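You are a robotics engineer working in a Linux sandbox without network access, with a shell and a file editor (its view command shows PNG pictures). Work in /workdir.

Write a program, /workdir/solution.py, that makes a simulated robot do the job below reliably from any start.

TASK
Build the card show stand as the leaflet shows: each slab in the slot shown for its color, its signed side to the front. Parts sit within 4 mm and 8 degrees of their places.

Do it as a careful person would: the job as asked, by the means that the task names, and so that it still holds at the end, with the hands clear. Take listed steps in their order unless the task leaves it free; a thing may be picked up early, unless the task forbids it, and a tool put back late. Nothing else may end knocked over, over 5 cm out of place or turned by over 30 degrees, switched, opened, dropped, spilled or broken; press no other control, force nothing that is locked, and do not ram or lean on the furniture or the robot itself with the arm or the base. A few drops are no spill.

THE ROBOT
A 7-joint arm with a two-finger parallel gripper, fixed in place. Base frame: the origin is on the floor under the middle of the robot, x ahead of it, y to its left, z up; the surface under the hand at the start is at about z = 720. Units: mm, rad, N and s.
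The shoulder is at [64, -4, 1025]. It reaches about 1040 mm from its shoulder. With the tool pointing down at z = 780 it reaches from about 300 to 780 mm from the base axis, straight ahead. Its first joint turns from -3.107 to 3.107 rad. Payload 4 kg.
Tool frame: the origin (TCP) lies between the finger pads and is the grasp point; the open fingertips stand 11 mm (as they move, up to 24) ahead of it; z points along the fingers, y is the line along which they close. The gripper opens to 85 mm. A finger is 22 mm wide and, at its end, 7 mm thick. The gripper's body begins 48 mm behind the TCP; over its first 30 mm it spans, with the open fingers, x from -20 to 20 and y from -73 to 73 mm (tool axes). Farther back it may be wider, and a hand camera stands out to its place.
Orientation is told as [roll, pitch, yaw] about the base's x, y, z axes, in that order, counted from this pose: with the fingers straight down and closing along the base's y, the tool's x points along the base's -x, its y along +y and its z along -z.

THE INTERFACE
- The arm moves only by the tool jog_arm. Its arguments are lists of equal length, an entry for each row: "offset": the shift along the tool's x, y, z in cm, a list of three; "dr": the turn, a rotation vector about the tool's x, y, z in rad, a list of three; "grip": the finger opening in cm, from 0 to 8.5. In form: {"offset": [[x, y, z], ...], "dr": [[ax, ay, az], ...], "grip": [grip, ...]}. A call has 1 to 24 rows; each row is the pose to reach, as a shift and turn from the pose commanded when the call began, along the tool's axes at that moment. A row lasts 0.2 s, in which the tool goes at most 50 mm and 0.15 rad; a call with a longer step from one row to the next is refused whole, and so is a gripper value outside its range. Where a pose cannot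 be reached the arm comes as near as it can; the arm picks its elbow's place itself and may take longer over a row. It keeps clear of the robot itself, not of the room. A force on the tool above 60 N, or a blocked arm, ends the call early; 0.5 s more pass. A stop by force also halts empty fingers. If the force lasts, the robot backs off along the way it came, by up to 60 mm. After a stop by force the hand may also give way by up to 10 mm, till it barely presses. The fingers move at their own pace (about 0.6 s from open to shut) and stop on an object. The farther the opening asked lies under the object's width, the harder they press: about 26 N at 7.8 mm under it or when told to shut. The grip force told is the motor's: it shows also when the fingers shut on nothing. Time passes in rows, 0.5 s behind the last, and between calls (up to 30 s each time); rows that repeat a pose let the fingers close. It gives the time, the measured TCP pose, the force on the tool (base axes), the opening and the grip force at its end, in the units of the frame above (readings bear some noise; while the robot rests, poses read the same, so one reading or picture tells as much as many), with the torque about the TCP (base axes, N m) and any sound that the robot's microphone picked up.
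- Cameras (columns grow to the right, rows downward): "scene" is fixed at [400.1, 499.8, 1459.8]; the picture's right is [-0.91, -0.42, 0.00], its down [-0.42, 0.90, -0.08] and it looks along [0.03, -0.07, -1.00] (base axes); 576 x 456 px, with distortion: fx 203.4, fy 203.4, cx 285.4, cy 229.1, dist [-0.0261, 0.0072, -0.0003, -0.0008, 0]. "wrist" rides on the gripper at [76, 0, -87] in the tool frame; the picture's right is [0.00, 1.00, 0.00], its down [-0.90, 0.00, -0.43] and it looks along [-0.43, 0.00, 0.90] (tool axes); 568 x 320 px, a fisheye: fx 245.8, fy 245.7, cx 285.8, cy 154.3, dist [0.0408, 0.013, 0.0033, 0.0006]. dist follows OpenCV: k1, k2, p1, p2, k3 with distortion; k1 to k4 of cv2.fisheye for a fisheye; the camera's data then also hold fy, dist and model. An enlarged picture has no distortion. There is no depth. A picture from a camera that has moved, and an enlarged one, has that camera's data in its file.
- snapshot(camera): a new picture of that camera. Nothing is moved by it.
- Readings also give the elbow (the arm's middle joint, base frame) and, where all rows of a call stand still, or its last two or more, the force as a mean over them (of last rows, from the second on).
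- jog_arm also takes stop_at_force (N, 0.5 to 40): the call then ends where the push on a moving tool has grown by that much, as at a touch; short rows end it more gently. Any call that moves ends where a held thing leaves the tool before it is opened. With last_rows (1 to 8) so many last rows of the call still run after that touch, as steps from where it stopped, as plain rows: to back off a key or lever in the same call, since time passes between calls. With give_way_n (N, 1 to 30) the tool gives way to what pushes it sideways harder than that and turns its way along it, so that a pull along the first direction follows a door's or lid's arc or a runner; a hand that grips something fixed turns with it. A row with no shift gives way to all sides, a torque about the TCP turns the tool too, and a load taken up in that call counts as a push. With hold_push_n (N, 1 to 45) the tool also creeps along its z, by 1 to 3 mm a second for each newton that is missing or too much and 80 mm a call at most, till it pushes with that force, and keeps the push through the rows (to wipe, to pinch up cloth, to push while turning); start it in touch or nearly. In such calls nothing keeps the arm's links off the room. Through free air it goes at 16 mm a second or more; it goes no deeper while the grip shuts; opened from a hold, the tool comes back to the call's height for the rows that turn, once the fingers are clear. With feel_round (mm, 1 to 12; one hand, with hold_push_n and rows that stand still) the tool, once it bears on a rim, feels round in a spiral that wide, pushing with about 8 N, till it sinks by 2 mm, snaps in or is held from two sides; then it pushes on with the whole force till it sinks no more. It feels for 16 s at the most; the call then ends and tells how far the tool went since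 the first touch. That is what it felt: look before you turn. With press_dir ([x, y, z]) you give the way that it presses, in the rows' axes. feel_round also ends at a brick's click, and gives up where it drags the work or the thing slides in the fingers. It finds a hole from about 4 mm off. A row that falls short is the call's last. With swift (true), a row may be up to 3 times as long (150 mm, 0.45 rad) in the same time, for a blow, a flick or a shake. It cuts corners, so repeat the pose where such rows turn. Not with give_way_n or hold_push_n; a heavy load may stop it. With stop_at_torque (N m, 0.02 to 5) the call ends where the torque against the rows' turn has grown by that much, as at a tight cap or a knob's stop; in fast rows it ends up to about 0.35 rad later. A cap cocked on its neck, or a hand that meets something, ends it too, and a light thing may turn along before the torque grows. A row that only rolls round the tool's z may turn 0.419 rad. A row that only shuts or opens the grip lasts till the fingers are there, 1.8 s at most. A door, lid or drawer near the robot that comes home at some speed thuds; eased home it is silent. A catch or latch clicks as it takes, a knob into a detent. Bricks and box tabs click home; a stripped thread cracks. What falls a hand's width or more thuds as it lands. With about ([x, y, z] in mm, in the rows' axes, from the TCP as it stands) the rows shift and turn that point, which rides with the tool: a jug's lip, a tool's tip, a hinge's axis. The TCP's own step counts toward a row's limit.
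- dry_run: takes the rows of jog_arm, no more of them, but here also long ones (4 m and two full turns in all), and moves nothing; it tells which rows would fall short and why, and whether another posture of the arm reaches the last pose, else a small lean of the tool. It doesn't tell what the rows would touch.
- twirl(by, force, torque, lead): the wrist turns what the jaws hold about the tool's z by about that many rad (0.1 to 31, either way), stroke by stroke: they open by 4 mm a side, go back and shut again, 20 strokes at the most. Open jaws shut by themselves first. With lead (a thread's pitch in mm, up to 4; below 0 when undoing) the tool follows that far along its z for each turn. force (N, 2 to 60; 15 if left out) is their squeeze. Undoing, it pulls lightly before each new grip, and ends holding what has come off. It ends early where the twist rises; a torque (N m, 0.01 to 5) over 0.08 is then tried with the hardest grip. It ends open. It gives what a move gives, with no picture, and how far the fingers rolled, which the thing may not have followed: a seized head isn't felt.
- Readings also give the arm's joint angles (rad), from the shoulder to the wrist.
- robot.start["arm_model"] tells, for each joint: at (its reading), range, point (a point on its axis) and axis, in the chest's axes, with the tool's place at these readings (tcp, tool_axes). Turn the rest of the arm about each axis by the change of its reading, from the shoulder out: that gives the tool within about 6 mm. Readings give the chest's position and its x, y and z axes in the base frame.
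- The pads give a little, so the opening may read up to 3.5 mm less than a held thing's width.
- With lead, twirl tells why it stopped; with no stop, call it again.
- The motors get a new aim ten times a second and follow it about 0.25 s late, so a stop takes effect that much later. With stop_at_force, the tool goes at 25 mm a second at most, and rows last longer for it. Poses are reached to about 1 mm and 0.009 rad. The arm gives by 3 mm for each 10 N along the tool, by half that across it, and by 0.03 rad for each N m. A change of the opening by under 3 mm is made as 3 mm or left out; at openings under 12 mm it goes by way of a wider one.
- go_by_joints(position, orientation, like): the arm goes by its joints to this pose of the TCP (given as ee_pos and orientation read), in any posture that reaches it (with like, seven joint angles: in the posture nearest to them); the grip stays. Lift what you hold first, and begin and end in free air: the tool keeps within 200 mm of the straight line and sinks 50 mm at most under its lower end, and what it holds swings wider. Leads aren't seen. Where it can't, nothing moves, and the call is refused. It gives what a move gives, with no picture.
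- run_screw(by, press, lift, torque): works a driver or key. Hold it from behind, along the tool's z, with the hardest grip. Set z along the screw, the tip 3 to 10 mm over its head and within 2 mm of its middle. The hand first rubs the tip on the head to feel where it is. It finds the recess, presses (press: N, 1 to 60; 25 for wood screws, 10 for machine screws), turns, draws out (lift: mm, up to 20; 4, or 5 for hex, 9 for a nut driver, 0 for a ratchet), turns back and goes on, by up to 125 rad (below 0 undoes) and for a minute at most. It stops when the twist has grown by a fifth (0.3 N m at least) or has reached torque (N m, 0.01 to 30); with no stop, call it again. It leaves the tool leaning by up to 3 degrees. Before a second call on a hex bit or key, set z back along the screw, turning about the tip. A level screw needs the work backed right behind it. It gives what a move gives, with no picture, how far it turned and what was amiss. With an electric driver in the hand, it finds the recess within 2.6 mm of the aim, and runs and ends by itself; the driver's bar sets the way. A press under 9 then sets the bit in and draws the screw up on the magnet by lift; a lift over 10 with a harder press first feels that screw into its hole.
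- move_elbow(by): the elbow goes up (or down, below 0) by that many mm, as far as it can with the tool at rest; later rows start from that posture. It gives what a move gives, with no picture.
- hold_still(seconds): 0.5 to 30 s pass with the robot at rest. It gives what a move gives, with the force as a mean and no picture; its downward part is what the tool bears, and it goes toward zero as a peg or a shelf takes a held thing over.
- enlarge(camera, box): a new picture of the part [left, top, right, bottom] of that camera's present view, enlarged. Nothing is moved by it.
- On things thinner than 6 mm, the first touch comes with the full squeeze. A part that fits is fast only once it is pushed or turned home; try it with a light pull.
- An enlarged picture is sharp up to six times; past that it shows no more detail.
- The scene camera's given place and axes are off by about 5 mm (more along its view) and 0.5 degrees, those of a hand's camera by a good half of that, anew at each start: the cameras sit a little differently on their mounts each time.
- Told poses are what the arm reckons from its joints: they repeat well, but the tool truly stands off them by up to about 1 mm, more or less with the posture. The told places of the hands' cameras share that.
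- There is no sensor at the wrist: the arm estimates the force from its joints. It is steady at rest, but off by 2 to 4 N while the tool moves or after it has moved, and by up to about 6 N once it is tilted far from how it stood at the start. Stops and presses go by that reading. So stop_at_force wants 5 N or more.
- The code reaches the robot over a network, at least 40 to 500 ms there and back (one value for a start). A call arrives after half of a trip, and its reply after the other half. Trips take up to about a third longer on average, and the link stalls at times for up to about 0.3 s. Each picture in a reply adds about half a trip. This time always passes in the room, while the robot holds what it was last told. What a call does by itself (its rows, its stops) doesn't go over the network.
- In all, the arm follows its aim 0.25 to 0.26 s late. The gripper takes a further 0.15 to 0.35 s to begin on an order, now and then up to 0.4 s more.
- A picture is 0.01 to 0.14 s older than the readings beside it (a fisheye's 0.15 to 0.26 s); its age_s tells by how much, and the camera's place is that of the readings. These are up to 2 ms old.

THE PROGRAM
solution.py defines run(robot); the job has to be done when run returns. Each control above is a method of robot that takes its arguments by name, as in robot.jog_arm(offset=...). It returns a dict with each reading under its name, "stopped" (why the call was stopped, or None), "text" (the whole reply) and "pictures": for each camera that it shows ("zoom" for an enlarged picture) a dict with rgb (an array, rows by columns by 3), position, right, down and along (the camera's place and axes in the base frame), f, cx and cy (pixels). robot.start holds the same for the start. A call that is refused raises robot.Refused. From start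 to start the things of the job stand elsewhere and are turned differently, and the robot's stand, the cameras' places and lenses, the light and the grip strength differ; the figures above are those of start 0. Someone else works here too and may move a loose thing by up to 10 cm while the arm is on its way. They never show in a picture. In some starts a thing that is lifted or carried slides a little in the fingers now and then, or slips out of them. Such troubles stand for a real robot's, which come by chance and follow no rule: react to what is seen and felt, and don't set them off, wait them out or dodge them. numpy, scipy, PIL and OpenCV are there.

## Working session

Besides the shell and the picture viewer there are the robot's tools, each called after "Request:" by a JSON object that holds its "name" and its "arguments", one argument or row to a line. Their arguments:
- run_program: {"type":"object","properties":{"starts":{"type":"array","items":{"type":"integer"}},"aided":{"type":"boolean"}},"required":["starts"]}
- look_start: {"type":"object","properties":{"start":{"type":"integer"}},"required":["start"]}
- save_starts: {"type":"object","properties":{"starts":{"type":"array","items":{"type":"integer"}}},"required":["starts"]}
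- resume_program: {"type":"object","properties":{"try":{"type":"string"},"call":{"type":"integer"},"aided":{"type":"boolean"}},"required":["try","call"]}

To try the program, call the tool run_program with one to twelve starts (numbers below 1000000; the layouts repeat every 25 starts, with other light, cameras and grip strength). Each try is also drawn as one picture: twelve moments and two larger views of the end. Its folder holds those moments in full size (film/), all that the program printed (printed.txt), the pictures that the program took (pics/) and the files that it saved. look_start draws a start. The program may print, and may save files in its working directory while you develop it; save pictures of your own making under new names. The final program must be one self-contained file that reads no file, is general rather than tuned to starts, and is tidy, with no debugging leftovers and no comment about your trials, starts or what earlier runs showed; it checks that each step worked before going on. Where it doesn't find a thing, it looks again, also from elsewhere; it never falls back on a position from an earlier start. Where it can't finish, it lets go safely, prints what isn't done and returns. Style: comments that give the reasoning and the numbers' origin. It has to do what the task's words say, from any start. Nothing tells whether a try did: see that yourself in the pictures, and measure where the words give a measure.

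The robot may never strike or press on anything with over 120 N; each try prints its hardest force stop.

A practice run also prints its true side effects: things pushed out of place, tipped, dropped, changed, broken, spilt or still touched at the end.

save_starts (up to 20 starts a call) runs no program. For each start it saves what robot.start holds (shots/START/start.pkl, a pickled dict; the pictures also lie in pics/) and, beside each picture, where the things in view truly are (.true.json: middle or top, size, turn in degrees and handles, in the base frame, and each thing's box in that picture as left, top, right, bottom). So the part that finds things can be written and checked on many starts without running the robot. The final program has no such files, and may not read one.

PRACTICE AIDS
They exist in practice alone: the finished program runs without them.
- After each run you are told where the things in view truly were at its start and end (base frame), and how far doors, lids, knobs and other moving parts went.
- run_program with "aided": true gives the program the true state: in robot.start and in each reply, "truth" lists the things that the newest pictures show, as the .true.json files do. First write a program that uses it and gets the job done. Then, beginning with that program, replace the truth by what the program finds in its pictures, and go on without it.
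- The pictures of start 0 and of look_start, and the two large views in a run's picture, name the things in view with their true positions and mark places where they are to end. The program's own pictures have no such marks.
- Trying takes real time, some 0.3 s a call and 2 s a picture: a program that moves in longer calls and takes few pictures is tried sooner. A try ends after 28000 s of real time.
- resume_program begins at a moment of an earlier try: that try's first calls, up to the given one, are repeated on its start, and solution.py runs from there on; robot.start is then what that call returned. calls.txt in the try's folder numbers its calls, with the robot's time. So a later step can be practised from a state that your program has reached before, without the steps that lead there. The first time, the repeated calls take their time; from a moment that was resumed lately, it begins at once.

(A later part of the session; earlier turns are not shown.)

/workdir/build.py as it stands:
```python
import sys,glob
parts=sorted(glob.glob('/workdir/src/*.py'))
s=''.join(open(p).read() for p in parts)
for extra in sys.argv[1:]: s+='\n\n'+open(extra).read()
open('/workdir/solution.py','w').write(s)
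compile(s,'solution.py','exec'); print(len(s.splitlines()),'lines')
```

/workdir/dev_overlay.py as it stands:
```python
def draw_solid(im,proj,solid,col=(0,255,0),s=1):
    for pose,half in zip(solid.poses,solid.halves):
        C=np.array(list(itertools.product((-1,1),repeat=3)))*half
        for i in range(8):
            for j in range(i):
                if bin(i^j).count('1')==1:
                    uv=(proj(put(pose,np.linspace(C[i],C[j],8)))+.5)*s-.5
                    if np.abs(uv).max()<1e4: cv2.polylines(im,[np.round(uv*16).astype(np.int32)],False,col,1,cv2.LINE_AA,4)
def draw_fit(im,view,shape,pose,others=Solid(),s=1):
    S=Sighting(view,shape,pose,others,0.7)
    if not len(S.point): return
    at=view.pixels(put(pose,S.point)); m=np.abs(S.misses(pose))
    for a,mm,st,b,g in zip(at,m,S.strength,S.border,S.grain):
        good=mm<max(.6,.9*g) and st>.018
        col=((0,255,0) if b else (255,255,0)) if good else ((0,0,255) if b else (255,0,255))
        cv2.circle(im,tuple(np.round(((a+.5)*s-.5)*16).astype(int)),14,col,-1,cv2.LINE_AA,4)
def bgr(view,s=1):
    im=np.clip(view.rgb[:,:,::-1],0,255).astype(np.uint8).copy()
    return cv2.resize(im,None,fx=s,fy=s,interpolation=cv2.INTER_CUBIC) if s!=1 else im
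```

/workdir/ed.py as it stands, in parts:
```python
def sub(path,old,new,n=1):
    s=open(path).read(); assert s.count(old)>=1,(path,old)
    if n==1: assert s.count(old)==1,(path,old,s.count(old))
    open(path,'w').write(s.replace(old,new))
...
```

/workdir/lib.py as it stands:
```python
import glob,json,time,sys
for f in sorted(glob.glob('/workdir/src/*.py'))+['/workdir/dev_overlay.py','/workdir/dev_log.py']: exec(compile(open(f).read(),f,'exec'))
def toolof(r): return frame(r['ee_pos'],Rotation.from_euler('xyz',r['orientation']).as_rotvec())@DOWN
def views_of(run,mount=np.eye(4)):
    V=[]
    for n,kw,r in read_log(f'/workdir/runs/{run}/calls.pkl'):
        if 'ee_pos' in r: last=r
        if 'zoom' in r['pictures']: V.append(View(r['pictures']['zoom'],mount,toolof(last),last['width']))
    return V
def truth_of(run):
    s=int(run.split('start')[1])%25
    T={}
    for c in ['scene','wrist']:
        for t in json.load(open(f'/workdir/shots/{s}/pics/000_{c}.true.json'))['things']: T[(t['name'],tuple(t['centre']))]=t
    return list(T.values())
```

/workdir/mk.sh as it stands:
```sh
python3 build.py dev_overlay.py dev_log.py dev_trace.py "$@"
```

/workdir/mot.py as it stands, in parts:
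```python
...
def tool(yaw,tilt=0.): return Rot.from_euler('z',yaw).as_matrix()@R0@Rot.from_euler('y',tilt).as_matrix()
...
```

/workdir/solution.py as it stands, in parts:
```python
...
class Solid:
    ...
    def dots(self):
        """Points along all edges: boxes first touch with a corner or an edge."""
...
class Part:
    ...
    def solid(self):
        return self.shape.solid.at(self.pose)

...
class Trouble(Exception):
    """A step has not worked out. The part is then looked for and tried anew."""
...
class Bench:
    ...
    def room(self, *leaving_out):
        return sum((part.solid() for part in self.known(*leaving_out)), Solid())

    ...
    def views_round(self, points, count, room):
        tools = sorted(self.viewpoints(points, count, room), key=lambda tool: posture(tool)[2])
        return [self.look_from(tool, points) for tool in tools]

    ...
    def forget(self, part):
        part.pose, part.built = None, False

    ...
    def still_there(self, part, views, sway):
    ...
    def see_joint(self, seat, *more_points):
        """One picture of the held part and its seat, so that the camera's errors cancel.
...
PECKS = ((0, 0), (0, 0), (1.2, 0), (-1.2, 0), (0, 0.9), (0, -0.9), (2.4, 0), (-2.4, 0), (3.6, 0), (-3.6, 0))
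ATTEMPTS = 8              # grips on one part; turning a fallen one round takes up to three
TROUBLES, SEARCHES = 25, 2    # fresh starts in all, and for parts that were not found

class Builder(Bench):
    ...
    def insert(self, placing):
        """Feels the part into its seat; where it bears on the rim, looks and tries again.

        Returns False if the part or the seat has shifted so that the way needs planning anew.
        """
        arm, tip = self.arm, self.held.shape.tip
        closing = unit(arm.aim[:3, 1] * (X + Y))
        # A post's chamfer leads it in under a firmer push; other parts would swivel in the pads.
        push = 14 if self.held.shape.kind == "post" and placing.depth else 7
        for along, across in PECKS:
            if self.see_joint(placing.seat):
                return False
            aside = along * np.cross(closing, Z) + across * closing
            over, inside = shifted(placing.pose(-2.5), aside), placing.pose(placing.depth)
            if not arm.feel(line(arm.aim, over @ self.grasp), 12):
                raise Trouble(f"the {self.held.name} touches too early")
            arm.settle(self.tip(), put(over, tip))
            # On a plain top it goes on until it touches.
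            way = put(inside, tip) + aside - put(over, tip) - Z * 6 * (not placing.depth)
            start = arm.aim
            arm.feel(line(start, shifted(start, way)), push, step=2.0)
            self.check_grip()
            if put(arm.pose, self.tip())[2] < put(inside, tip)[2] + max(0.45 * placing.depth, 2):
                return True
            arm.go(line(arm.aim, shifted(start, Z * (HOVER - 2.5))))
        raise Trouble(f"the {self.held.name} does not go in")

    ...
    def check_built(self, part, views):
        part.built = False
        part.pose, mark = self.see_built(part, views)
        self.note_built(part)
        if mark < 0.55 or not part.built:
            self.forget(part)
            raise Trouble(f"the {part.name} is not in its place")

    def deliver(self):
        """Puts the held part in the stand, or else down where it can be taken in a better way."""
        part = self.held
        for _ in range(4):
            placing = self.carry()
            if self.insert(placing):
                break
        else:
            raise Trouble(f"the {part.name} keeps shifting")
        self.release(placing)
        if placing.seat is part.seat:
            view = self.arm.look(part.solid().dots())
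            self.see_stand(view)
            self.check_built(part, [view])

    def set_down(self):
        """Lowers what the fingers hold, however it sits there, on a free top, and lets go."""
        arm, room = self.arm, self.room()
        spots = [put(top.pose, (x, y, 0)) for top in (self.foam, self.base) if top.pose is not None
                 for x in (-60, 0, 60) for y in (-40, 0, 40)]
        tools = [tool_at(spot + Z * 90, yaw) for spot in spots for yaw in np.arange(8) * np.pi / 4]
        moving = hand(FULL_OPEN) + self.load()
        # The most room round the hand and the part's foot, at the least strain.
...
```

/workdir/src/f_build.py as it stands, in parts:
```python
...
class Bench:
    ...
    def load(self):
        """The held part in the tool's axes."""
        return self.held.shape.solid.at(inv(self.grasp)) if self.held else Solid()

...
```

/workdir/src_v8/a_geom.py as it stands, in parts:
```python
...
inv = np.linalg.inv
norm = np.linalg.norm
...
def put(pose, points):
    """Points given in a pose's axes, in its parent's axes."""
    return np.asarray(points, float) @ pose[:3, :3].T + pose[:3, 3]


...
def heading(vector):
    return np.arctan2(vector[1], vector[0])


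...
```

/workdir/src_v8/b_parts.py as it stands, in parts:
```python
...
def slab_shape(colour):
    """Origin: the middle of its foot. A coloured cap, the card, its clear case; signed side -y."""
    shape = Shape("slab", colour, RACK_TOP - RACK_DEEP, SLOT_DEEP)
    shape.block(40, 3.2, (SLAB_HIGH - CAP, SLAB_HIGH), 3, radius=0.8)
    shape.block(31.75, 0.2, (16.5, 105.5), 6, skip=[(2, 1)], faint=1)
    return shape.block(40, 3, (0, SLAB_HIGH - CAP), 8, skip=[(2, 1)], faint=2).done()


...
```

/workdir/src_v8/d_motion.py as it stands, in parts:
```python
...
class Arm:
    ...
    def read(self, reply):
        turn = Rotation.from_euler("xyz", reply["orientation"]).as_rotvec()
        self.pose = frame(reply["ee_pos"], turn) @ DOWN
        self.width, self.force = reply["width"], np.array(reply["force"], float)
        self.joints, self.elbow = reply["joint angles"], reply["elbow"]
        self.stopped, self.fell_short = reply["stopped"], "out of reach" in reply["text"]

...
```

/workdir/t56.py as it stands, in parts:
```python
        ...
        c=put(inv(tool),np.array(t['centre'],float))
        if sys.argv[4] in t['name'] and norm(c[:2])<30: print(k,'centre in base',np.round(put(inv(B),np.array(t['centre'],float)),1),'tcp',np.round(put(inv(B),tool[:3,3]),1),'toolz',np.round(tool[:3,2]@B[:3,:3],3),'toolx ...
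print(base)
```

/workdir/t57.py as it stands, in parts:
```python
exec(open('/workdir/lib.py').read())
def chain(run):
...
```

```bash
cd /workdir; awk '{n=substr($2,2)+0} (n>=102 && n<=166)||(n>=252&&n<=290)' runs/038_start203/trace.txt | cut -c1-170; cat > t62.py <<'E'
exec(open('/workdir/lib.py').read())
import glob,re
run=sys.argv[1]; a,b=int(sys.argv[2]),int(sys.argv[3])
S={int(re.findall(r'state_(\d+)',f)[0]):f for f in glob.glob(run+'/state_*.pkl')}
sh=slab_shape('red')
with open(run+'/calls.pkl','rb') as f:
    for k in range(b):
        name,kw,rep=pickle.load(f)
        if 'ee_pos' in rep: tool=toolof(rep)
        if k<a or k not in S: continue
        st=pickle.load(open(S[k],'rb'))
        if not st['held']: continue
        est=tool@inv(st['grasp']); c=put(est,sh.middle); rack=st['poses']['rack'][0]
        T=[t for t in rep.get('truth') or [] if 'slab' in t['name']]
        if not T: continue
        t=min(T,key=lambda t:norm(np.array(t['centre'])-c))
        R=[t for t in rep['truth'] if 'sorting' in t['name']]
        print(k,S[k].split('_',3)[-1][:-4],'true-est in slab axes',np.round(est[:3,:3].T@(np.array(t['centre'])-c),1),'tilt',t['tilt'],'est tilt %.1f'%np.degrees(np.arccos(est[2,2])),'foot',t['foot_top_z'], 'rack',np.round(rack[:3,3],1),round(np.degrees(heading(rack[:3,0])),1),R and (R[0]['centre'],R[0]['yaw']))
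E
python3 t62.py runs/038_start203 100 270; python3 t62.py runs/038_start203 610 700
```

```text
 1356 #102 insert True off [-0.4 -0.2 -0.2] F [-0.5 -0.8  5.3]   cpu 1
 1360 #104   plan red slab open 26 [ 0.  0. 65.] [array([ 0.,  0., 28.])] down 0.83 cpu 7
 1370 #108 see_loose red slab [-0.2  1.1 -2.1] [9 0 0] sre:1.00 cpu 0
 1378 #114 see_loose red slab [-0.2  0.   0.7] [0 0 0] sre:1.00 cpu 0
 1391 #124 pick red slab w 6.5 at [14.  0. 68.] tool z [ 0.83  0.   -0.56] q [653.3    1.36   0.99   0.56]  cpu 7
 1404 #129 see_joint held [-0.8 -0.2  0.5] [0 0 0] stand [0. 0. 0.] [0 0 0] sre:1.00 tpa:0.00 cpu 3
 1412 #131 carry to rack! roll 0.00/0.00 depth 22.0 down 0.56 q [444.31   0.92  -2.64   1.53] j [ 0.91  0.28 -2.15]  cpu 4
 1412 #132 see_joint held [-0.  -0.1  0. ] [0 0 0] stand [0. 0. 0.] [0 0 0] sre:0.99 tpa:1.00 cpu 0
 1418 #137   cut short stopped in row 4: the force on the tool changed by as much a F [-3.1  0.8  4.6] w 6.5 [ 28.6   3.5 -18.4] [-10  39   7] []
 1421 #140 see_joint held [-0.6  0.3 -5.6] [-1  0  1] stand [0. 0. 0.] [0 0 0] sre:0.90 tpa:1.00 cpu 0
 1421 #140 insert False off [ 0.5  0.8 20.6] F [-4.8 -3.7 10.1]   cpu 1
 1426 #145 see_joint held [-0.  -0.1 -0. ] [0 0 0] stand [0. 0. 0.] [0 0 0] sre:0.90 tpa:0.54 cpu 1
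 1430 #147 carry to rack! roll 0.00/0.00 depth 22.0 down 0.56 q [444.94   0.92  -2.61   1.54] j [ 0.41  0.64 -2.56]  cpu 1
 1430 #148 see_joint held [ 0. -0.  0.] [0 0 0] stand [0. 0. 0.] [0 0 0] sre:0.87 tpa:0.82 cpu 0
 1437 #153   cut short stopped in row 6: the force on the tool changed by as much a F [-2.   1.6  3.6] w 6.5 [ 16.9   0.4 -11.6] [ 5  8 -5] []
 1438 #155 see_joint held [-0. -0. -0.] [0 0 0] stand [0. 0. 0.] [0 0 0] sre:0.90 tpa:1.00 cpu 0
 1444 #160   cut short stopped in row 6: the force on the tool changed by as much a F [-2.9 -0.4  3.8] w 6.5 [ 17.3  -0.5 -12.1] [ 6  8 -3] []
 1446 #162 see_joint held [ 0. -0. -0.] [0 0 0] stand [0. 0. 0.] [0 0 0] sre:0.90 tpa:1.00 cpu 0
 1548 #252 see_joint held [ 0.5  0.2 -4.4] [0 0 0] stand [0. 0. 0.] [0 0 0] sre:0.93 tpa:0.95 cpu 0
 1548 #252 insert False off [-1.6 -0.1 27.5] F [-0.6  2.5  1.1]   cpu 4
 1550 #255 see_joint held [-0.1  0.2 -3.6] [0 0 0] stand [0. 0. 0.] [0 0 0] sre:0.93 tpa:1.00 cpu 0
 1552 #258 see_joint held [0.  0.2 0. ] [0 0 0] stand [0. 0. 0.] [0 0 0] sre:0.83 tpa:1.00 cpu 0
 1556 #260 carry to rack! roll 0.00/0.00 depth 22.0 down 0.56 q [445.27   0.93  -2.58   1.51] j [ 0.43  0.64 -2.51]  cpu 1
 1556 #261 see_joint held [ 0.  -0.   0.1] [0 0 0] stand [0. 0. 0.] [0 0 0] sre:0.87 tpa:0.77 cpu 0
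 1564 #266   cut short stopped in row 11: the force on the tool changed by as much  F [-2.   0.4  3.3] w 6.5 [ 7.2 -0.1 -5.1] [ 4 10  0] []
 1564 #266 insert True off [1.2 0.  9.8] F [-2.   0.4  3.3] stopped in row 11: t  cpu 0
 1569 #269   plan red slab open 26 [ 0.  0. 65.] [array([-0.02, -0.01, 28.  ])] down 1.00 cpu 12
 1590 #274 see_loose red slab [-25.2  -0.4   0. ] [0 0 6] sre:0.66 cpu 1
 1592 #276   plan red slab open 26 [ 0.  0. 65.] [array([-0.02, -0.01, 28.  ])] down 1.00 cpu 11
 1604 #279 see_loose red slab [-20.5   0.1   0. ] [  0   0 -15] sre:0.76 cpu 1
 1607 #281   plan red slab open 26 [ 0.  0. 65.] [array([-0.01, -0.  , 28.  ])] down 1.00 cpu 11
 1619 #284 see_loose red slab [-18.4  -0.   -0.1] [ 1  0 -5] sre:0.92 cpu 1
 1622 #286   plan red slab open 26 [ 0.  0. 65.] [array([-0.03, -0.01, 28.  ])] down 1.00 cpu 10
 1634 #290 see_loose red slab [-3.2 -0.2  0.4] [ 1  0 -2] sre:1.00 cpu 0
124 carry true-est in slab axes [-0.  -0.  -1.3] tilt 90 est tilt 90.0 foot [768.0, 848.0] rack [651.3  40.8 748. ] 127.3 []
128 see_joint true-est in slab axes [ 7.2 -0.2 -6.5] tilt 2 est tilt 0.3 foot [1010.0, 1148.0] rack [651.3  40.8 748. ] 127.3 ([652.0, 41.0, 734.0], -53.0)
131 see_joint true-est in slab axes [ 8.3  0.1 -6.5] tilt 2 est tilt 0.3 foot [750.0, 888.0] rack [651.3  40.8 748. ] 127.3 ([652.0, 41.0, 734.0], -53.0)
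139 see_joint true-est in slab axes [ 8.3 -0.  -6.4] tilt 4 est tilt 0.8 foot [743.0, 884.0] rack [652.3  42.  748. ] 127.2 ([652.0, 41.0, 734.0], -53.0)
140 carry true-est in slab axes [ 8.9 -0.4 -0.9] tilt 4 est tilt 0.8 foot [743.0, 884.0] rack [652.4  42.1 748.2] 127.3 ([652.0, 41.0, 734.0], -53.0)
144 see_joint true-est in slab axes [ 9.4 -0.8 -1.7] tilt 3 est tilt 0.1 foot [785.0, 925.0] rack [652.4  42.1 748.2] 127.3 ([654.0, 43.0, 734.0], -52.0)
147 see_joint true-est in slab axes [ 9.7 -0.  -1.2] tilt 3 est tilt 0.1 foot [755.0, 895.0] rack [652.6  42.2 748.1] 127.7 ([654.0, 43.0, 734.0], -52.0)
154 see_joint true-est in slab axes [ 9.2 -0.  -1.7] tilt 4 est tilt 0.5 foot [755.0, 896.0] rack [653.8  43.6 748.2] 127.5 ([654.0, 43.0, 734.0], -52.0)
161 see_joint true-est in slab axes [ 9.  -0.7 -1.2] tilt 3 est tilt 0.3 foot [754.0, 894.0] rack [654.2  43.4 748.3] 127.5 ([654.0, 43.0, 734.0], -52.0)
168 see_joint true-est in slab axes [ 9.7 -0.4 -1.2] tilt 3 est tilt 0.1 foot [755.0, 895.0] rack [654.   43.9 748.4] 127.5 ([654.0, 43.0, 734.0], -52.0)
175 see_joint true-est in slab axes [ 9.  -0.5 -1.8] tilt 3 est tilt 0.2 foot [754.0, 895.0] rack [654.2  43.8 748.3] 127.5 ([654.0, 43.0, 734.0], -52.0)
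182 see_joint true-est in slab axes [ 9.3 -0.2 -1.2] tilt 3 est tilt 0.2 foot [755.0, 895.0] rack [654.5  43.6 748.4] 127.5 ([654.0, 43.0, 734.0], -52.0)
189 see_joint true-est in slab axes [ 8.8 -0.1  0.2] tilt 3 est tilt 0.4 foot [757.0, 897.0] rack [654.   43.6 748.4] 127.5 ([654.0, 43.0, 734.0], -52.0)
194 see_joint true-est in slab axes [ 9.1 -1.2  0.1] tilt 3 est tilt 0.3 foot [756.0, 896.0] rack [654.3  43.4 748.4] 127.5 ([654.0, 43.0, 734.0], -52.0)
201 see_joint true-est in slab axes [ 8.6 -0.2  0.5] tilt 3 est tilt 0.4 foot [756.0, 897.0] rack [654.3  43.7 748.4] 127.5 ([654.0, 43.0, 734.0], -52.0)
202 carry true-est in slab axes [ 7.9 -0.2  5.2] tilt 3 est tilt 0.4 foot [756.0, 897.0] rack [654.   43.2 748.4] 127.6 ([654.0, 43.0, 734.0], -52.0)
204 see_joint true-est in slab axes [ 9.  -0.3  5.2] tilt 3 est tilt 0.4 foot [790.0, 931.0] rack [654.   43.2 748.4] 127.6 ([654.0, 43.0, 734.0], -52.0)
207 see_joint true-est in slab axes [8.4 0.  4.6] tilt 3 est tilt 0.4 foot [760.0, 900.0] rack [654.   43.3 748.5] 127.5 ([654.0, 43.0, 734.0], -52.0)
213 see_joint true-est in slab axes [ 8.3 -0.3  4.2] tilt 3 est tilt 0.2 foot [761.0, 902.0] rack [654.2  43.6 748.5] 127.6 ([654.0, 43.0, 734.0], -52.0)
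219 see_joint true-est in slab axes [ 8.6 -0.4  5.5] tilt 3 est tilt 0.2 foot [763.0, 903.0] rack [654.   43.8 748.5] 127.6 ([654.0, 43.0, 734.0], -52.0)
226 see_joint true-est in slab axes [ 8.6 -0.2  6.7] tilt 3 est tilt 0.3 foot [763.0, 903.0] rack [654.1  43.5 748.5] 127.6 ([654.0, 43.0, 734.0], -52.0)
233 see_joint true-est in slab axes [ 8.1 -0.4  6.3] tilt 3 est tilt 0.3 foot [762.0, 903.0] rack [653.9  43.3 748.5] 127.6 ([654.0, 43.0, 734.0], -52.0)
240 see_joint true-est in slab axes [ 8.7 -0.3  2.9] tilt 0 est tilt 0.1 foot [762.0, 899.0] rack [654.1  43.3 748.5] 127.6 ([654.0, 43.0, 734.0], -52.0)
247 see_joint true-est in slab axes [ 8.2 -0.2  3.4] tilt 0 est tilt 0.3 foot [762.0, 898.0] rack [654.   43.4 748.5] 127.6 ([654.0, 43.0, 734.0], -52.0)
251 see_joint true-est in slab axes [ 7.8 -0.2  3.4] tilt 0 est tilt 0.3 foot [762.0, 898.0] rack [654.1  43.3 748.5] 127.7 ([654.0, 43.0, 734.0], -52.0)
252 carry true-est in slab axes [ 7.3 -0.4  7.8] tilt 0 est tilt 0.3 foot [762.0, 898.0] rack [653.8  43.5 748.6] 127.8 ([654.0, 43.0, 734.0], -52.0)
254 see_joint true-est in slab axes [ 7.9 -0.3  7.8] tilt 0 est tilt 0.2 foot [796.0, 932.0] rack [653.8  43.5 748.6] 127.8 ([654.0, 43.0, 734.0], -52.0)
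257 see_joint true-est in slab axes [ 7.7 -0.6 11.1] tilt 0 est tilt 0.3 foot [800.0, 936.0] rack [653.9  43.4 748.7] 127.6 ([654.0, 43.0, 734.0], -52.0)
260 see_joint true-est in slab axes [ 7.  -1.2 11.8] tilt 0 est tilt 0.2 foot [769.0, 906.0] rack [654.   43.3 748.7] 127.6 ([654.0, 43.0, 734.0], -52.0)
614 carry true-est in slab axes [-0.2 -0.4 -0.4] tilt 90 est tilt 90.0 foot [769.0, 849.0] rack [653.5  42.7 748.9] 127.6 []
618 see_joint true-est in slab axes [-5.6  0.2 -6.1] tilt 3 est tilt 0.4 foot [891.0, 1031.0] rack [653.5  42.7 748.9] 127.6 ([654.0, 43.0, 734.0], -52.0)
622 see_joint true-est in slab axes [-4.6  0.5 -2.9] tilt 4 est tilt 0.4 foot [891.0, 1031.0] rack [654.   44.2 748.8] 127.6 ([654.0, 43.0, 734.0], -52.0)
625 see_joint true-est in slab axes [-3.9  0.7 -2.8] tilt 4 est tilt 0.4 foot [754.0, 895.0] rack [654.   43.9 748.8] 127.4 ([654.0, 43.0, 734.0], -52.0)
632 see_joint true-est in slab axes [-3.8  0.5 -3. ] tilt 4 est tilt 0.4 foot [753.0, 894.0] rack [653.8  43.6 748.5] 127.6 ([654.0, 43.0, 734.0], -52.0)
639 see_joint true-est in slab axes [-4.3  0.2 -2.2] tilt 4 est tilt 0.4 foot [753.0, 894.0] rack [653.9  43.5 748.7] 127.6 ([654.0, 43.0, 734.0], -52.0)
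646 see_joint true-est in slab axes [-4.4  0.6 -2.8] tilt 4 est tilt 0.4 foot [754.0, 895.0] rack [654.   43.7 748.7] 127.6 ([654.0, 43.0, 734.0], -52.0)
653 see_joint true-est in slab axes [-4.2  0.4 -2.8] tilt 4 est tilt 0.4 foot [754.0, 895.0] rack [653.6  43.3 748.6] 127.6 ([654.0, 43.0, 734.0], -52.0)
660 see_joint true-est in slab axes [-4.1  0.1 -2.9] tilt 4 est tilt 0.4 foot [754.0, 895.0] rack [654.   43.6 748.7] 127.5 ([654.0, 43.0, 734.0], -52.0)
667 see_joint true-est in slab axes [-3.8  0.6 -2.3] tilt 4 est tilt 0.4 foot [753.0, 894.0] rack [653.7  43.6 748.8] 127.6 ([654.0, 43.0, 734.0], -52.0)
674 see_joint true-est in slab axes [-4.5  0.1 -2.8] tilt 4 est tilt 0.4 foot [754.0, 895.0] rack [654.   43.3 748.7] 127.7 ([654.0, 43.0, 734.0], -52.0)
681 see_joint true-est in slab axes [-4.7  0.4 -2. ] tilt 4 est tilt 0.4 foot [753.0, 894.0] rack [654.1  43.7 748.6] 127.6 ([654.0, 43.0, 734.0], -52.0)
688 see_joint true-est in slab axes [-3.9 -0.1 -2. ] tilt 3 est tilt 0.1 foot [754.0, 895.0] rack [653.9  43.7 748.5] 127.6 ([654.0, 43.0, 734.0], -52.0)
697 carry true-est in slab axes [-4.1 -0.  -2.8] tilt 3 est tilt 0.1 foot [794.0, 935.0] rack [654.   43.5 748.7] 127.6 ([654.0, 43.0, 734.0], -52.0)
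699 see_joint true-est in slab axes [-3.9 -0.  -2.7] tilt 3 est tilt 0.1 foot [794.0, 934.0] rack [654.   43.5 748.7] 127.6 ([654.0, 43.0, 734.0], -52.0)
```

```bash
cd /workdir; ls runs/038_start203/ov_* | head -40 | tr '\n' ' '; python3 montage.py m.png 3 runs/038_start203/ov_129*.jpg runs/038_start203/ov_132*.jpg runs/038_start203/ov_626*.jpg runs/038_start203/ov_274*.jpg runs/038_start203/ov_290*.jpg runs/038_start203/ov_314*.jpg; sed -n 1,224p src/a_geom.py | grep -n "CAMERA_AT\|def " 
```

```text
runs/038_start203/ov_044_hunt.jpg runs/038_start203/ov_060_hunt.jpg runs/038_start203/ov_066_see_loose.jpg runs/038_start203/ov_072_see_loose.jpg runs/038_start203/ov_078_see_loose.jpg runs/038_start203/ov_093_see_joint.jpg runs/038_start203/ov_096_see_joint.jpg runs/038_start203/ov_099_see_joint.jpg runs/038_start203/ov_1002_see_loose.jpg runs/038_start203/ov_1006_see_loose.jpg runs/038_start203/ov_1018_see_joint.jpg runs/038_start203/ov_1021_see_joint.jpg runs/038_start203/ov_1029_see_joint.jpg runs/038_start203/ov_1033_see_joint.jpg runs/038_start203/ov_1036_see_joint.jpg runs/038_start203/ov_1039_see_joint.jpg runs/038_start203/ov_1050_see_loose.jpg runs/038_start203/ov_1074_hunt.jpg runs/038_start203/ov_108_see_loose.jpg runs/038_start203/ov_1092_hunt.jpg runs/038_start203/ov_1110_hunt.jpg runs/038_start203/ov_1115_see_loose.jpg runs/038_start203/ov_1121_see_loose.jpg runs/038_start203/ov_1135_see_joint.jpg runs/038_start203/ov_1138_see_joint.jpg runs/038_start203/ov_1148_see_loose.jpg runs/038_start203/ov_114_see_loose.jpg runs/038_start203/ov_1154_see_loose.jpg runs/038_start203/ov_1164_see_joint.jpg runs/038_start203/ov_1167_see_joint.jpg runs/038_start203/ov_1173_see_built.jpg runs/038_start203/ov_129_see_joint.jpg runs/038_start203/ov_132_see_joint.jpg runs/038_start203/ov_140_see_joint.jpg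 runs/038_start203/ov_145_see_joint.jpg runs/038_start203/ov_148_see_joint.jpg runs/038_start203/ov_155_see_joint.jpg runs/038_start203/ov_162_see_joint.jpg runs/038_start203/ov_169_see_joint.jpg runs/038_start203/ov_176_see_joint.jpg 26:def frame(at=(0, 0, 0), turn=(0, 0, 0)):
34:def put(pose, points):
39:def shifted(pose, by):
43:def turned(pose, turn, about):
48:def turn_of(pose):
52:def heading(vector):
56:def wrap(angle):
60:def dot(a, b):
65:def unit(vectors):
69:def between(a, b, share):
81:    def __init__(self, boxes=()):
86:    def at(self, pose):
92:    def __add__(self, other):
97:    def dots(self):
112:    def local(self, points):
116:    def distance(self, points):
123:    def near(self, low, high):
130:    def gap(self, other, enough=30.0):
150:    def depth(self, eye, points, grow=0.0):
161:    def hides(self, eye, points, grow=0.0):
166:def box(x, y, z):
175:CAMERA_AT = np.array([76.0, 0.0, -87.0])      # in the tool's axes, as specified
179:def linkage(width):
194:def link(a, b, side, half_x, radius):
204:def hand(width):
```

View /workdir/m.png

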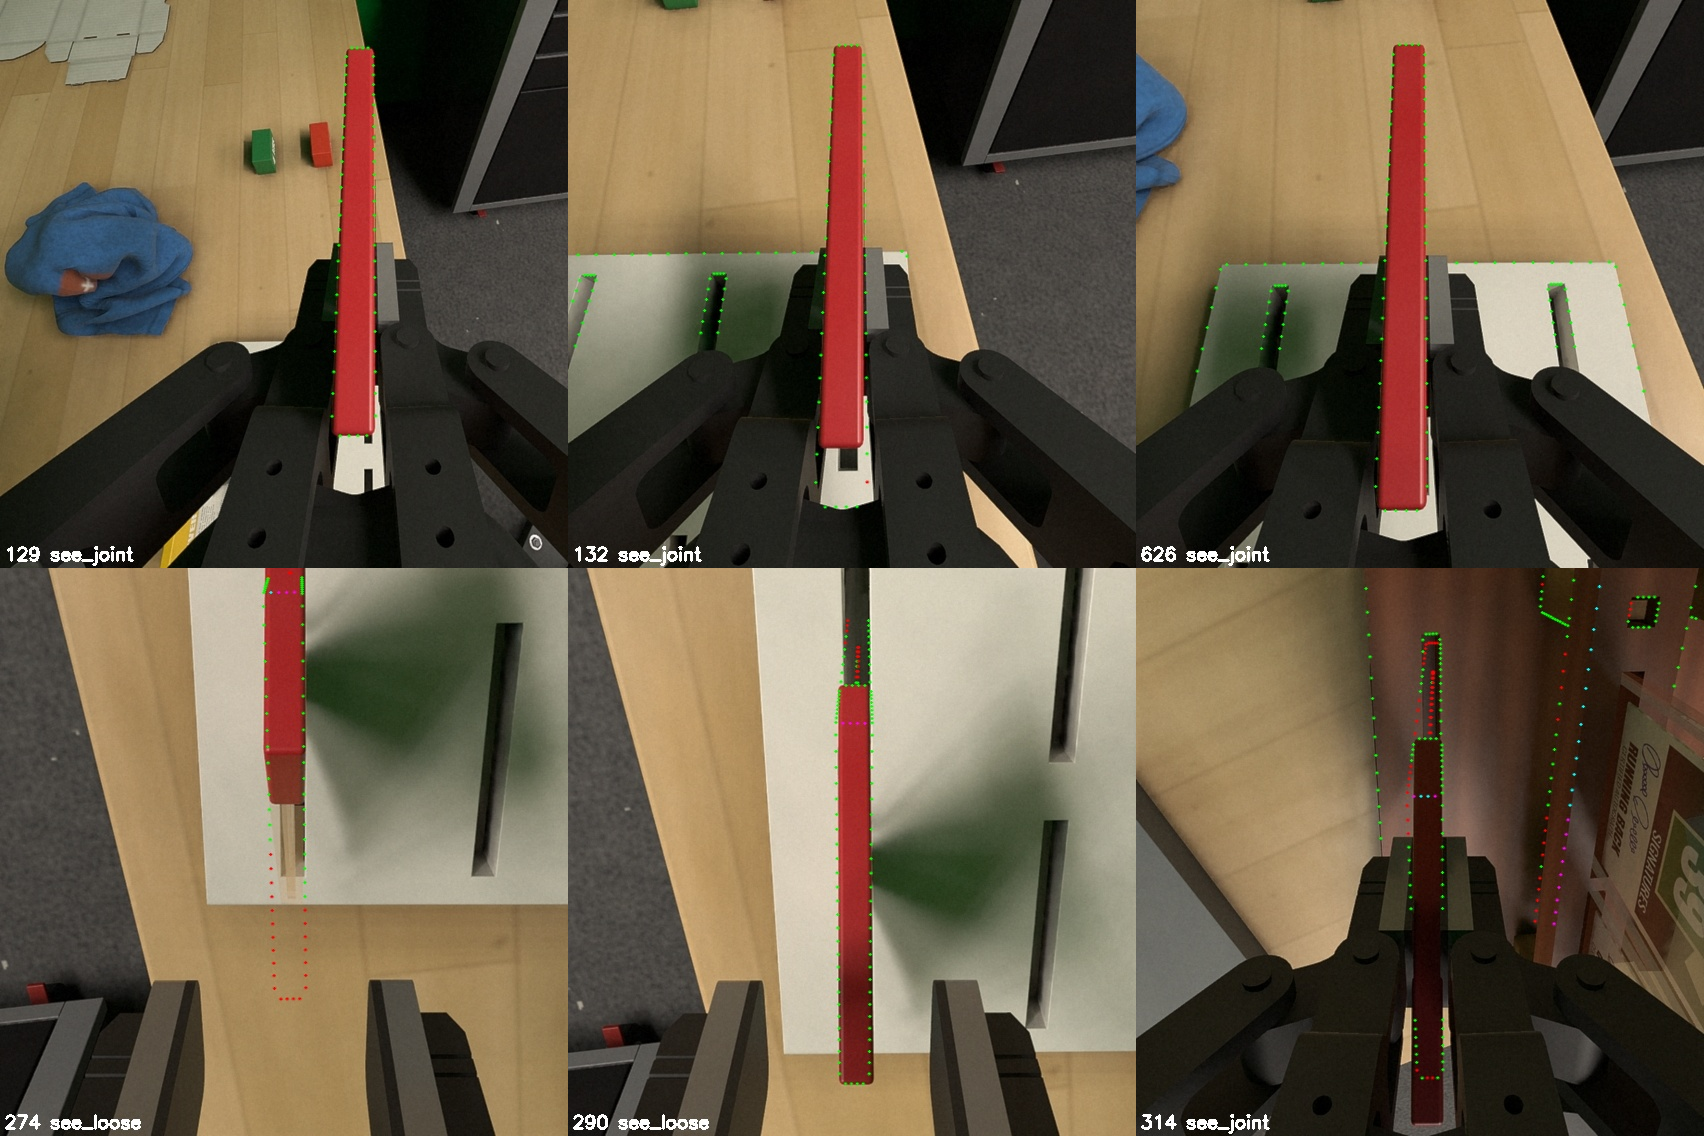

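```bash
cd /workdir; python3 - <<'E'
exec(open('ed.py').read())
sub(F,"""ATTEMPTS = 8              # grips on one part; turning a fallen one round takes up to three
TROUBLES, SEARCHES = 25, 2 ""","""ATTEMPTS = 12             # grips on one part; turning a fallen one round takes up to three
TROUBLES, SEARCHES = 30, 2 """)
sub(F,"""        for along, across in PECKS:
            if self.see_joint(placing.seat):
                return False
            aside = along * np.cross(closing, Z) + across * closing
""","""        # Lengthwise, the rack's slots have 4 mm of play and the stand's 1.5 mm.
        wider = 2.5 if placing.guided and placing.seat.carrier is self.rack else 1
        for along, across in PECKS:
            if self.see_joint(placing.seat):
                return False
            aside = wider * along * np.cross(closing, Z) + across * closing
""")
sub(F,"""put(inside, tip)[2] + max(0.45 * placing.depth, 2):""","""put(inside, tip)[2] + np.clip(0.45 * placing.depth, 2, 8):""")
sub(F,"""            self.check_built(part, [view])

""","""            self.check_built(part, [view])
        elif placing.depth:
            # From straight above, a part that has jammed at a slant looks like one that stands.
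            views = self.views_round(part.solid().dots()[::8], 3, self.room(part))
            if not self.still_there(part, views, 0):
                self.forget(part)
                raise Trouble(f"the {part.name} does not stand where it was put")

""")
E
cat dev_drop.py; python3 build.py; awk 'length>110' solution.py; grep -n "def borne_out" -A22 src/c_vision.py; grep -n "^def find(" -A60 src/c_vision.py
```

```text
_carry=Builder.carry
def carry(self):
    if not hasattr(self,'rng'):
        self.rng=np.random.default_rng(int(abs(self.arm.robot.start['pictures']['wrist']['position'][0])*10)+int(abs(self.arm.robot.start['pictures']['scene']['position'][1])*1000))
        self.todrop={self.parts[self.rng.integers(0,6)],self.parts[self.rng.integers(6,12)]}
    part=self.held; arm=self.arm
    if part not in self.todrop: return _carry(self)
    self.todrop.remove(part); placing=self.best_placing()
    ways=route(arm.aim,placing.pose(-HOVER)@self.grasp,hand(arm.width)+self.load(),self.tip(),self.room(),arm.joints)
    poses=[pose for way in ways if stride(way(0),way(1),0.02,1e-4)>1 for pose in samples(way,40.0,0.14,eased=True)[1:]]
    k=int(self.rng.integers(1,len(poses)-1))
    if k>12: arm.follow(poses[:k-10],rest=0); poses=poses[k-10:]; k=10
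    P=poses[:k+1]+[poses[k]]*4; steps=inv(arm.aim)@np.array(P); w=(arm.width+8)/10
    arm.read(arm.robot.jog_arm(offset=(steps[:,:3,3]/10).tolist(),dr=[turn_of(s).tolist() for s in steps],grip=[0]*(k-1)+[min(w,8.5)]*(len(P)-k+1)))
    arm.aim=arm.pose
    _say('DROP',part.name,np.round(put(poses[k],self.tip())),loud=True)
    arm.grip(0)
    raise Trouble("injected drop")
Builder.carry=carry
2512 lines
569:def borne_out(views, shape, pose, others, faint_too=True):
570-    """How much of a part's outline the views confirm, each with a little slack, and of how much."""
571-    sums = np.zeros(2)
572-    for view in views:
573-        own = fit([view], shape, pose, resting(0.6, 0.004), others, reach=1.5)[0]
574-        sums += Sighting(view, shape, own, others, 1.0).agreement(own, faint_too)
575-    return sums
576-
577-
578-def signed_side(view, shape, pose, others):
579-    """1 if a slab's -y side is the signed one, -1 if the other is, 0 if the view can't tell.
580-
581-    That side has a white label on the lower half of the cap; the back is plain. The label's
582-    place is compared with the band above it, so that glare on the cap does not deceive.
583-    """
584-    pose, mark = fit([view], shape, pose, [2, 1, 0.5, 0.02, 0.002, 0.03], others, np.eye(4))
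585-    squareness = unit(view.eye - put(pose, Z * SLAB_HIGH)) @ pose[:3, 1]
586-    side = int(np.sign(squareness))
587-    spots = put(pose, list(itertools.product(np.linspace(-26, 26, 14), [3.5 * side],
588-                                             SLAB_HIGH - CAP + np.array([7, 11, 23]))))
589-    pixels = view.pixels(spots)
590-    seen = view.shows(pixels) & ~(others + view.fingers).hides(view.eye, spots, 1.0)
591-    seen = seen.reshape(-1, 3).all(1)
418:def find(views, shape, others, wanted=1, around=None):
419-    """The poses of the `wanted` best-confirmed parts that stand as in the kit."""
420-    def middle(pose):
421-        return put(pose, shape.middle)
422-
423-    tried, found = [], []
424-    for view in sorted(views, key=lambda v: -v.colour(shape.colour).sum()):
425-        for pose, score in candidates(view, shape, others, around, wanted + 2):
426-            same = any(norm(middle(pose) - middle(p)) < 3 and pose[:3, 0] @ p[:3, 0] > 0.99
427-                       for p in tried)
428-            if score > 0.3 and not same:
429-                tried.append(pose)
430-                pose, mark = confirm(views, shape, pose, others + socket(shape, pose))
431-                if mark > 0.45 and others.distance(middle(pose)[None])[0] > 0:
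432-                    found.append((pose, mark))
433-        found.sort(key=lambda f: -f[1])
434-        found = [f for k, f in enumerate(found)
435-                 if all(norm(middle(f[0]) - middle(g[0])) > 20 for g in found[:k])]
436-        if len(found) >= wanted and found[wanted - 1][1] > 0.68:
437-            break
438-    return [pose for pose, _ in found[:wanted]]
439-
440-
441-VOXEL = 6.0
442-FLOOR = Solid([box(3000, 3000, (TABLE - 100, TABLE))])
443-
444-
445-def stains(views, colour, others, alike, around, span):
446-    """A grid of points over the table, and how surely each has this colour from all sides.
447-
448-    `alike` are known things of that colour: in front of them the colour tells little.
449-    """
450-    across = np.arange(-span, span, VOXEL)
451-    grid = np.stack(np.meshgrid(around[0] + across, around[1] + across,
452-                                np.arange(TABLE + 3, TABLE + 290, VOXEL), indexing="ij"), -1)
453-    points = grid.reshape(-1, 3)
454-    hits, telling, seen = np.zeros((3, len(points)))
455-    for view in views:
456-        pixels, far = view.pixels(points), view.ranges(others + view.fingers + FLOOR)
457-        k = np.flatnonzero(view.shows(pixels))
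458-        k = k[view.lookup(far, pixels[k]) > norm(points[k] - view.eye, axis=1)]
459-        seen[k] += 1
460-        hits[k] += view.lookup(view.filled(colour, 30), pixels[k])
461-        telling[k] += view.lookup(view.filled(colour, 0) * (view.ranges(alike) > far + 1), pixels[k])
462-    value = hits / (seen + 0.5) * np.minimum(0.6 + 0.27 * telling, 1) * (hits > 1.3)
463-    return grid, value.reshape(grid.shape[:3])
464-
465-
466-def guesses(shape, grid, value, around, dice):
467-    """Random poses whose bulk fills points of the part's colour. Most lie on a face."""
468-    points = grid.reshape(-1, 3)
469-    chance = ((value > 0.4) * value ** 4).ravel() / (1 + (norm((points - around)[:, :2], axis=1) / 150) ** 4)
470-    if not chance.any():
471-        return np.zeros((0, 4, 4))
472-    count = 400000
473-    faces = {"post": [Y, Y, Y, Z], "rail": [Z, Z, Z, X, 2 * X], "slab": [X, X, Y, 0 * Z]}[shape.kind]
474-    turns = (Rotation.from_rotvec(Z * dice.uniform(0, 2 * np.pi, (count, 1)))
475-             * Rotation.from_rotvec(dice.normal(size=(count, 3)) * dice.choice([0, 0, 0.15, 1], (count, 1)))
476-             * Rotation.from_rotvec(dice.choice(faces, count) * np.pi / 2)).as_matrix()
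477-    at = points[dice.choice(len(points), count, p=chance / chance.sum())] + dice.uniform(-3, 3, (count, 3))
478-    inner = np.outer([-0.85, -0.45, 0, 0.45, 0.85], shape.half * (shape.half == shape.half.max()))
```

```bash
cd /workdir; sed 's/self.todrop={self.parts\[self.rng.integers(0,6)\],/self.todrop={/' dev_drop.py > dev_drop1.py; grep -n todrop= dev_drop1.py; sh mk.sh dev_drop1.py
```

```text
5:        self.todrop={self.parts[self.rng.integers(6,12)]}
2696 lines
```

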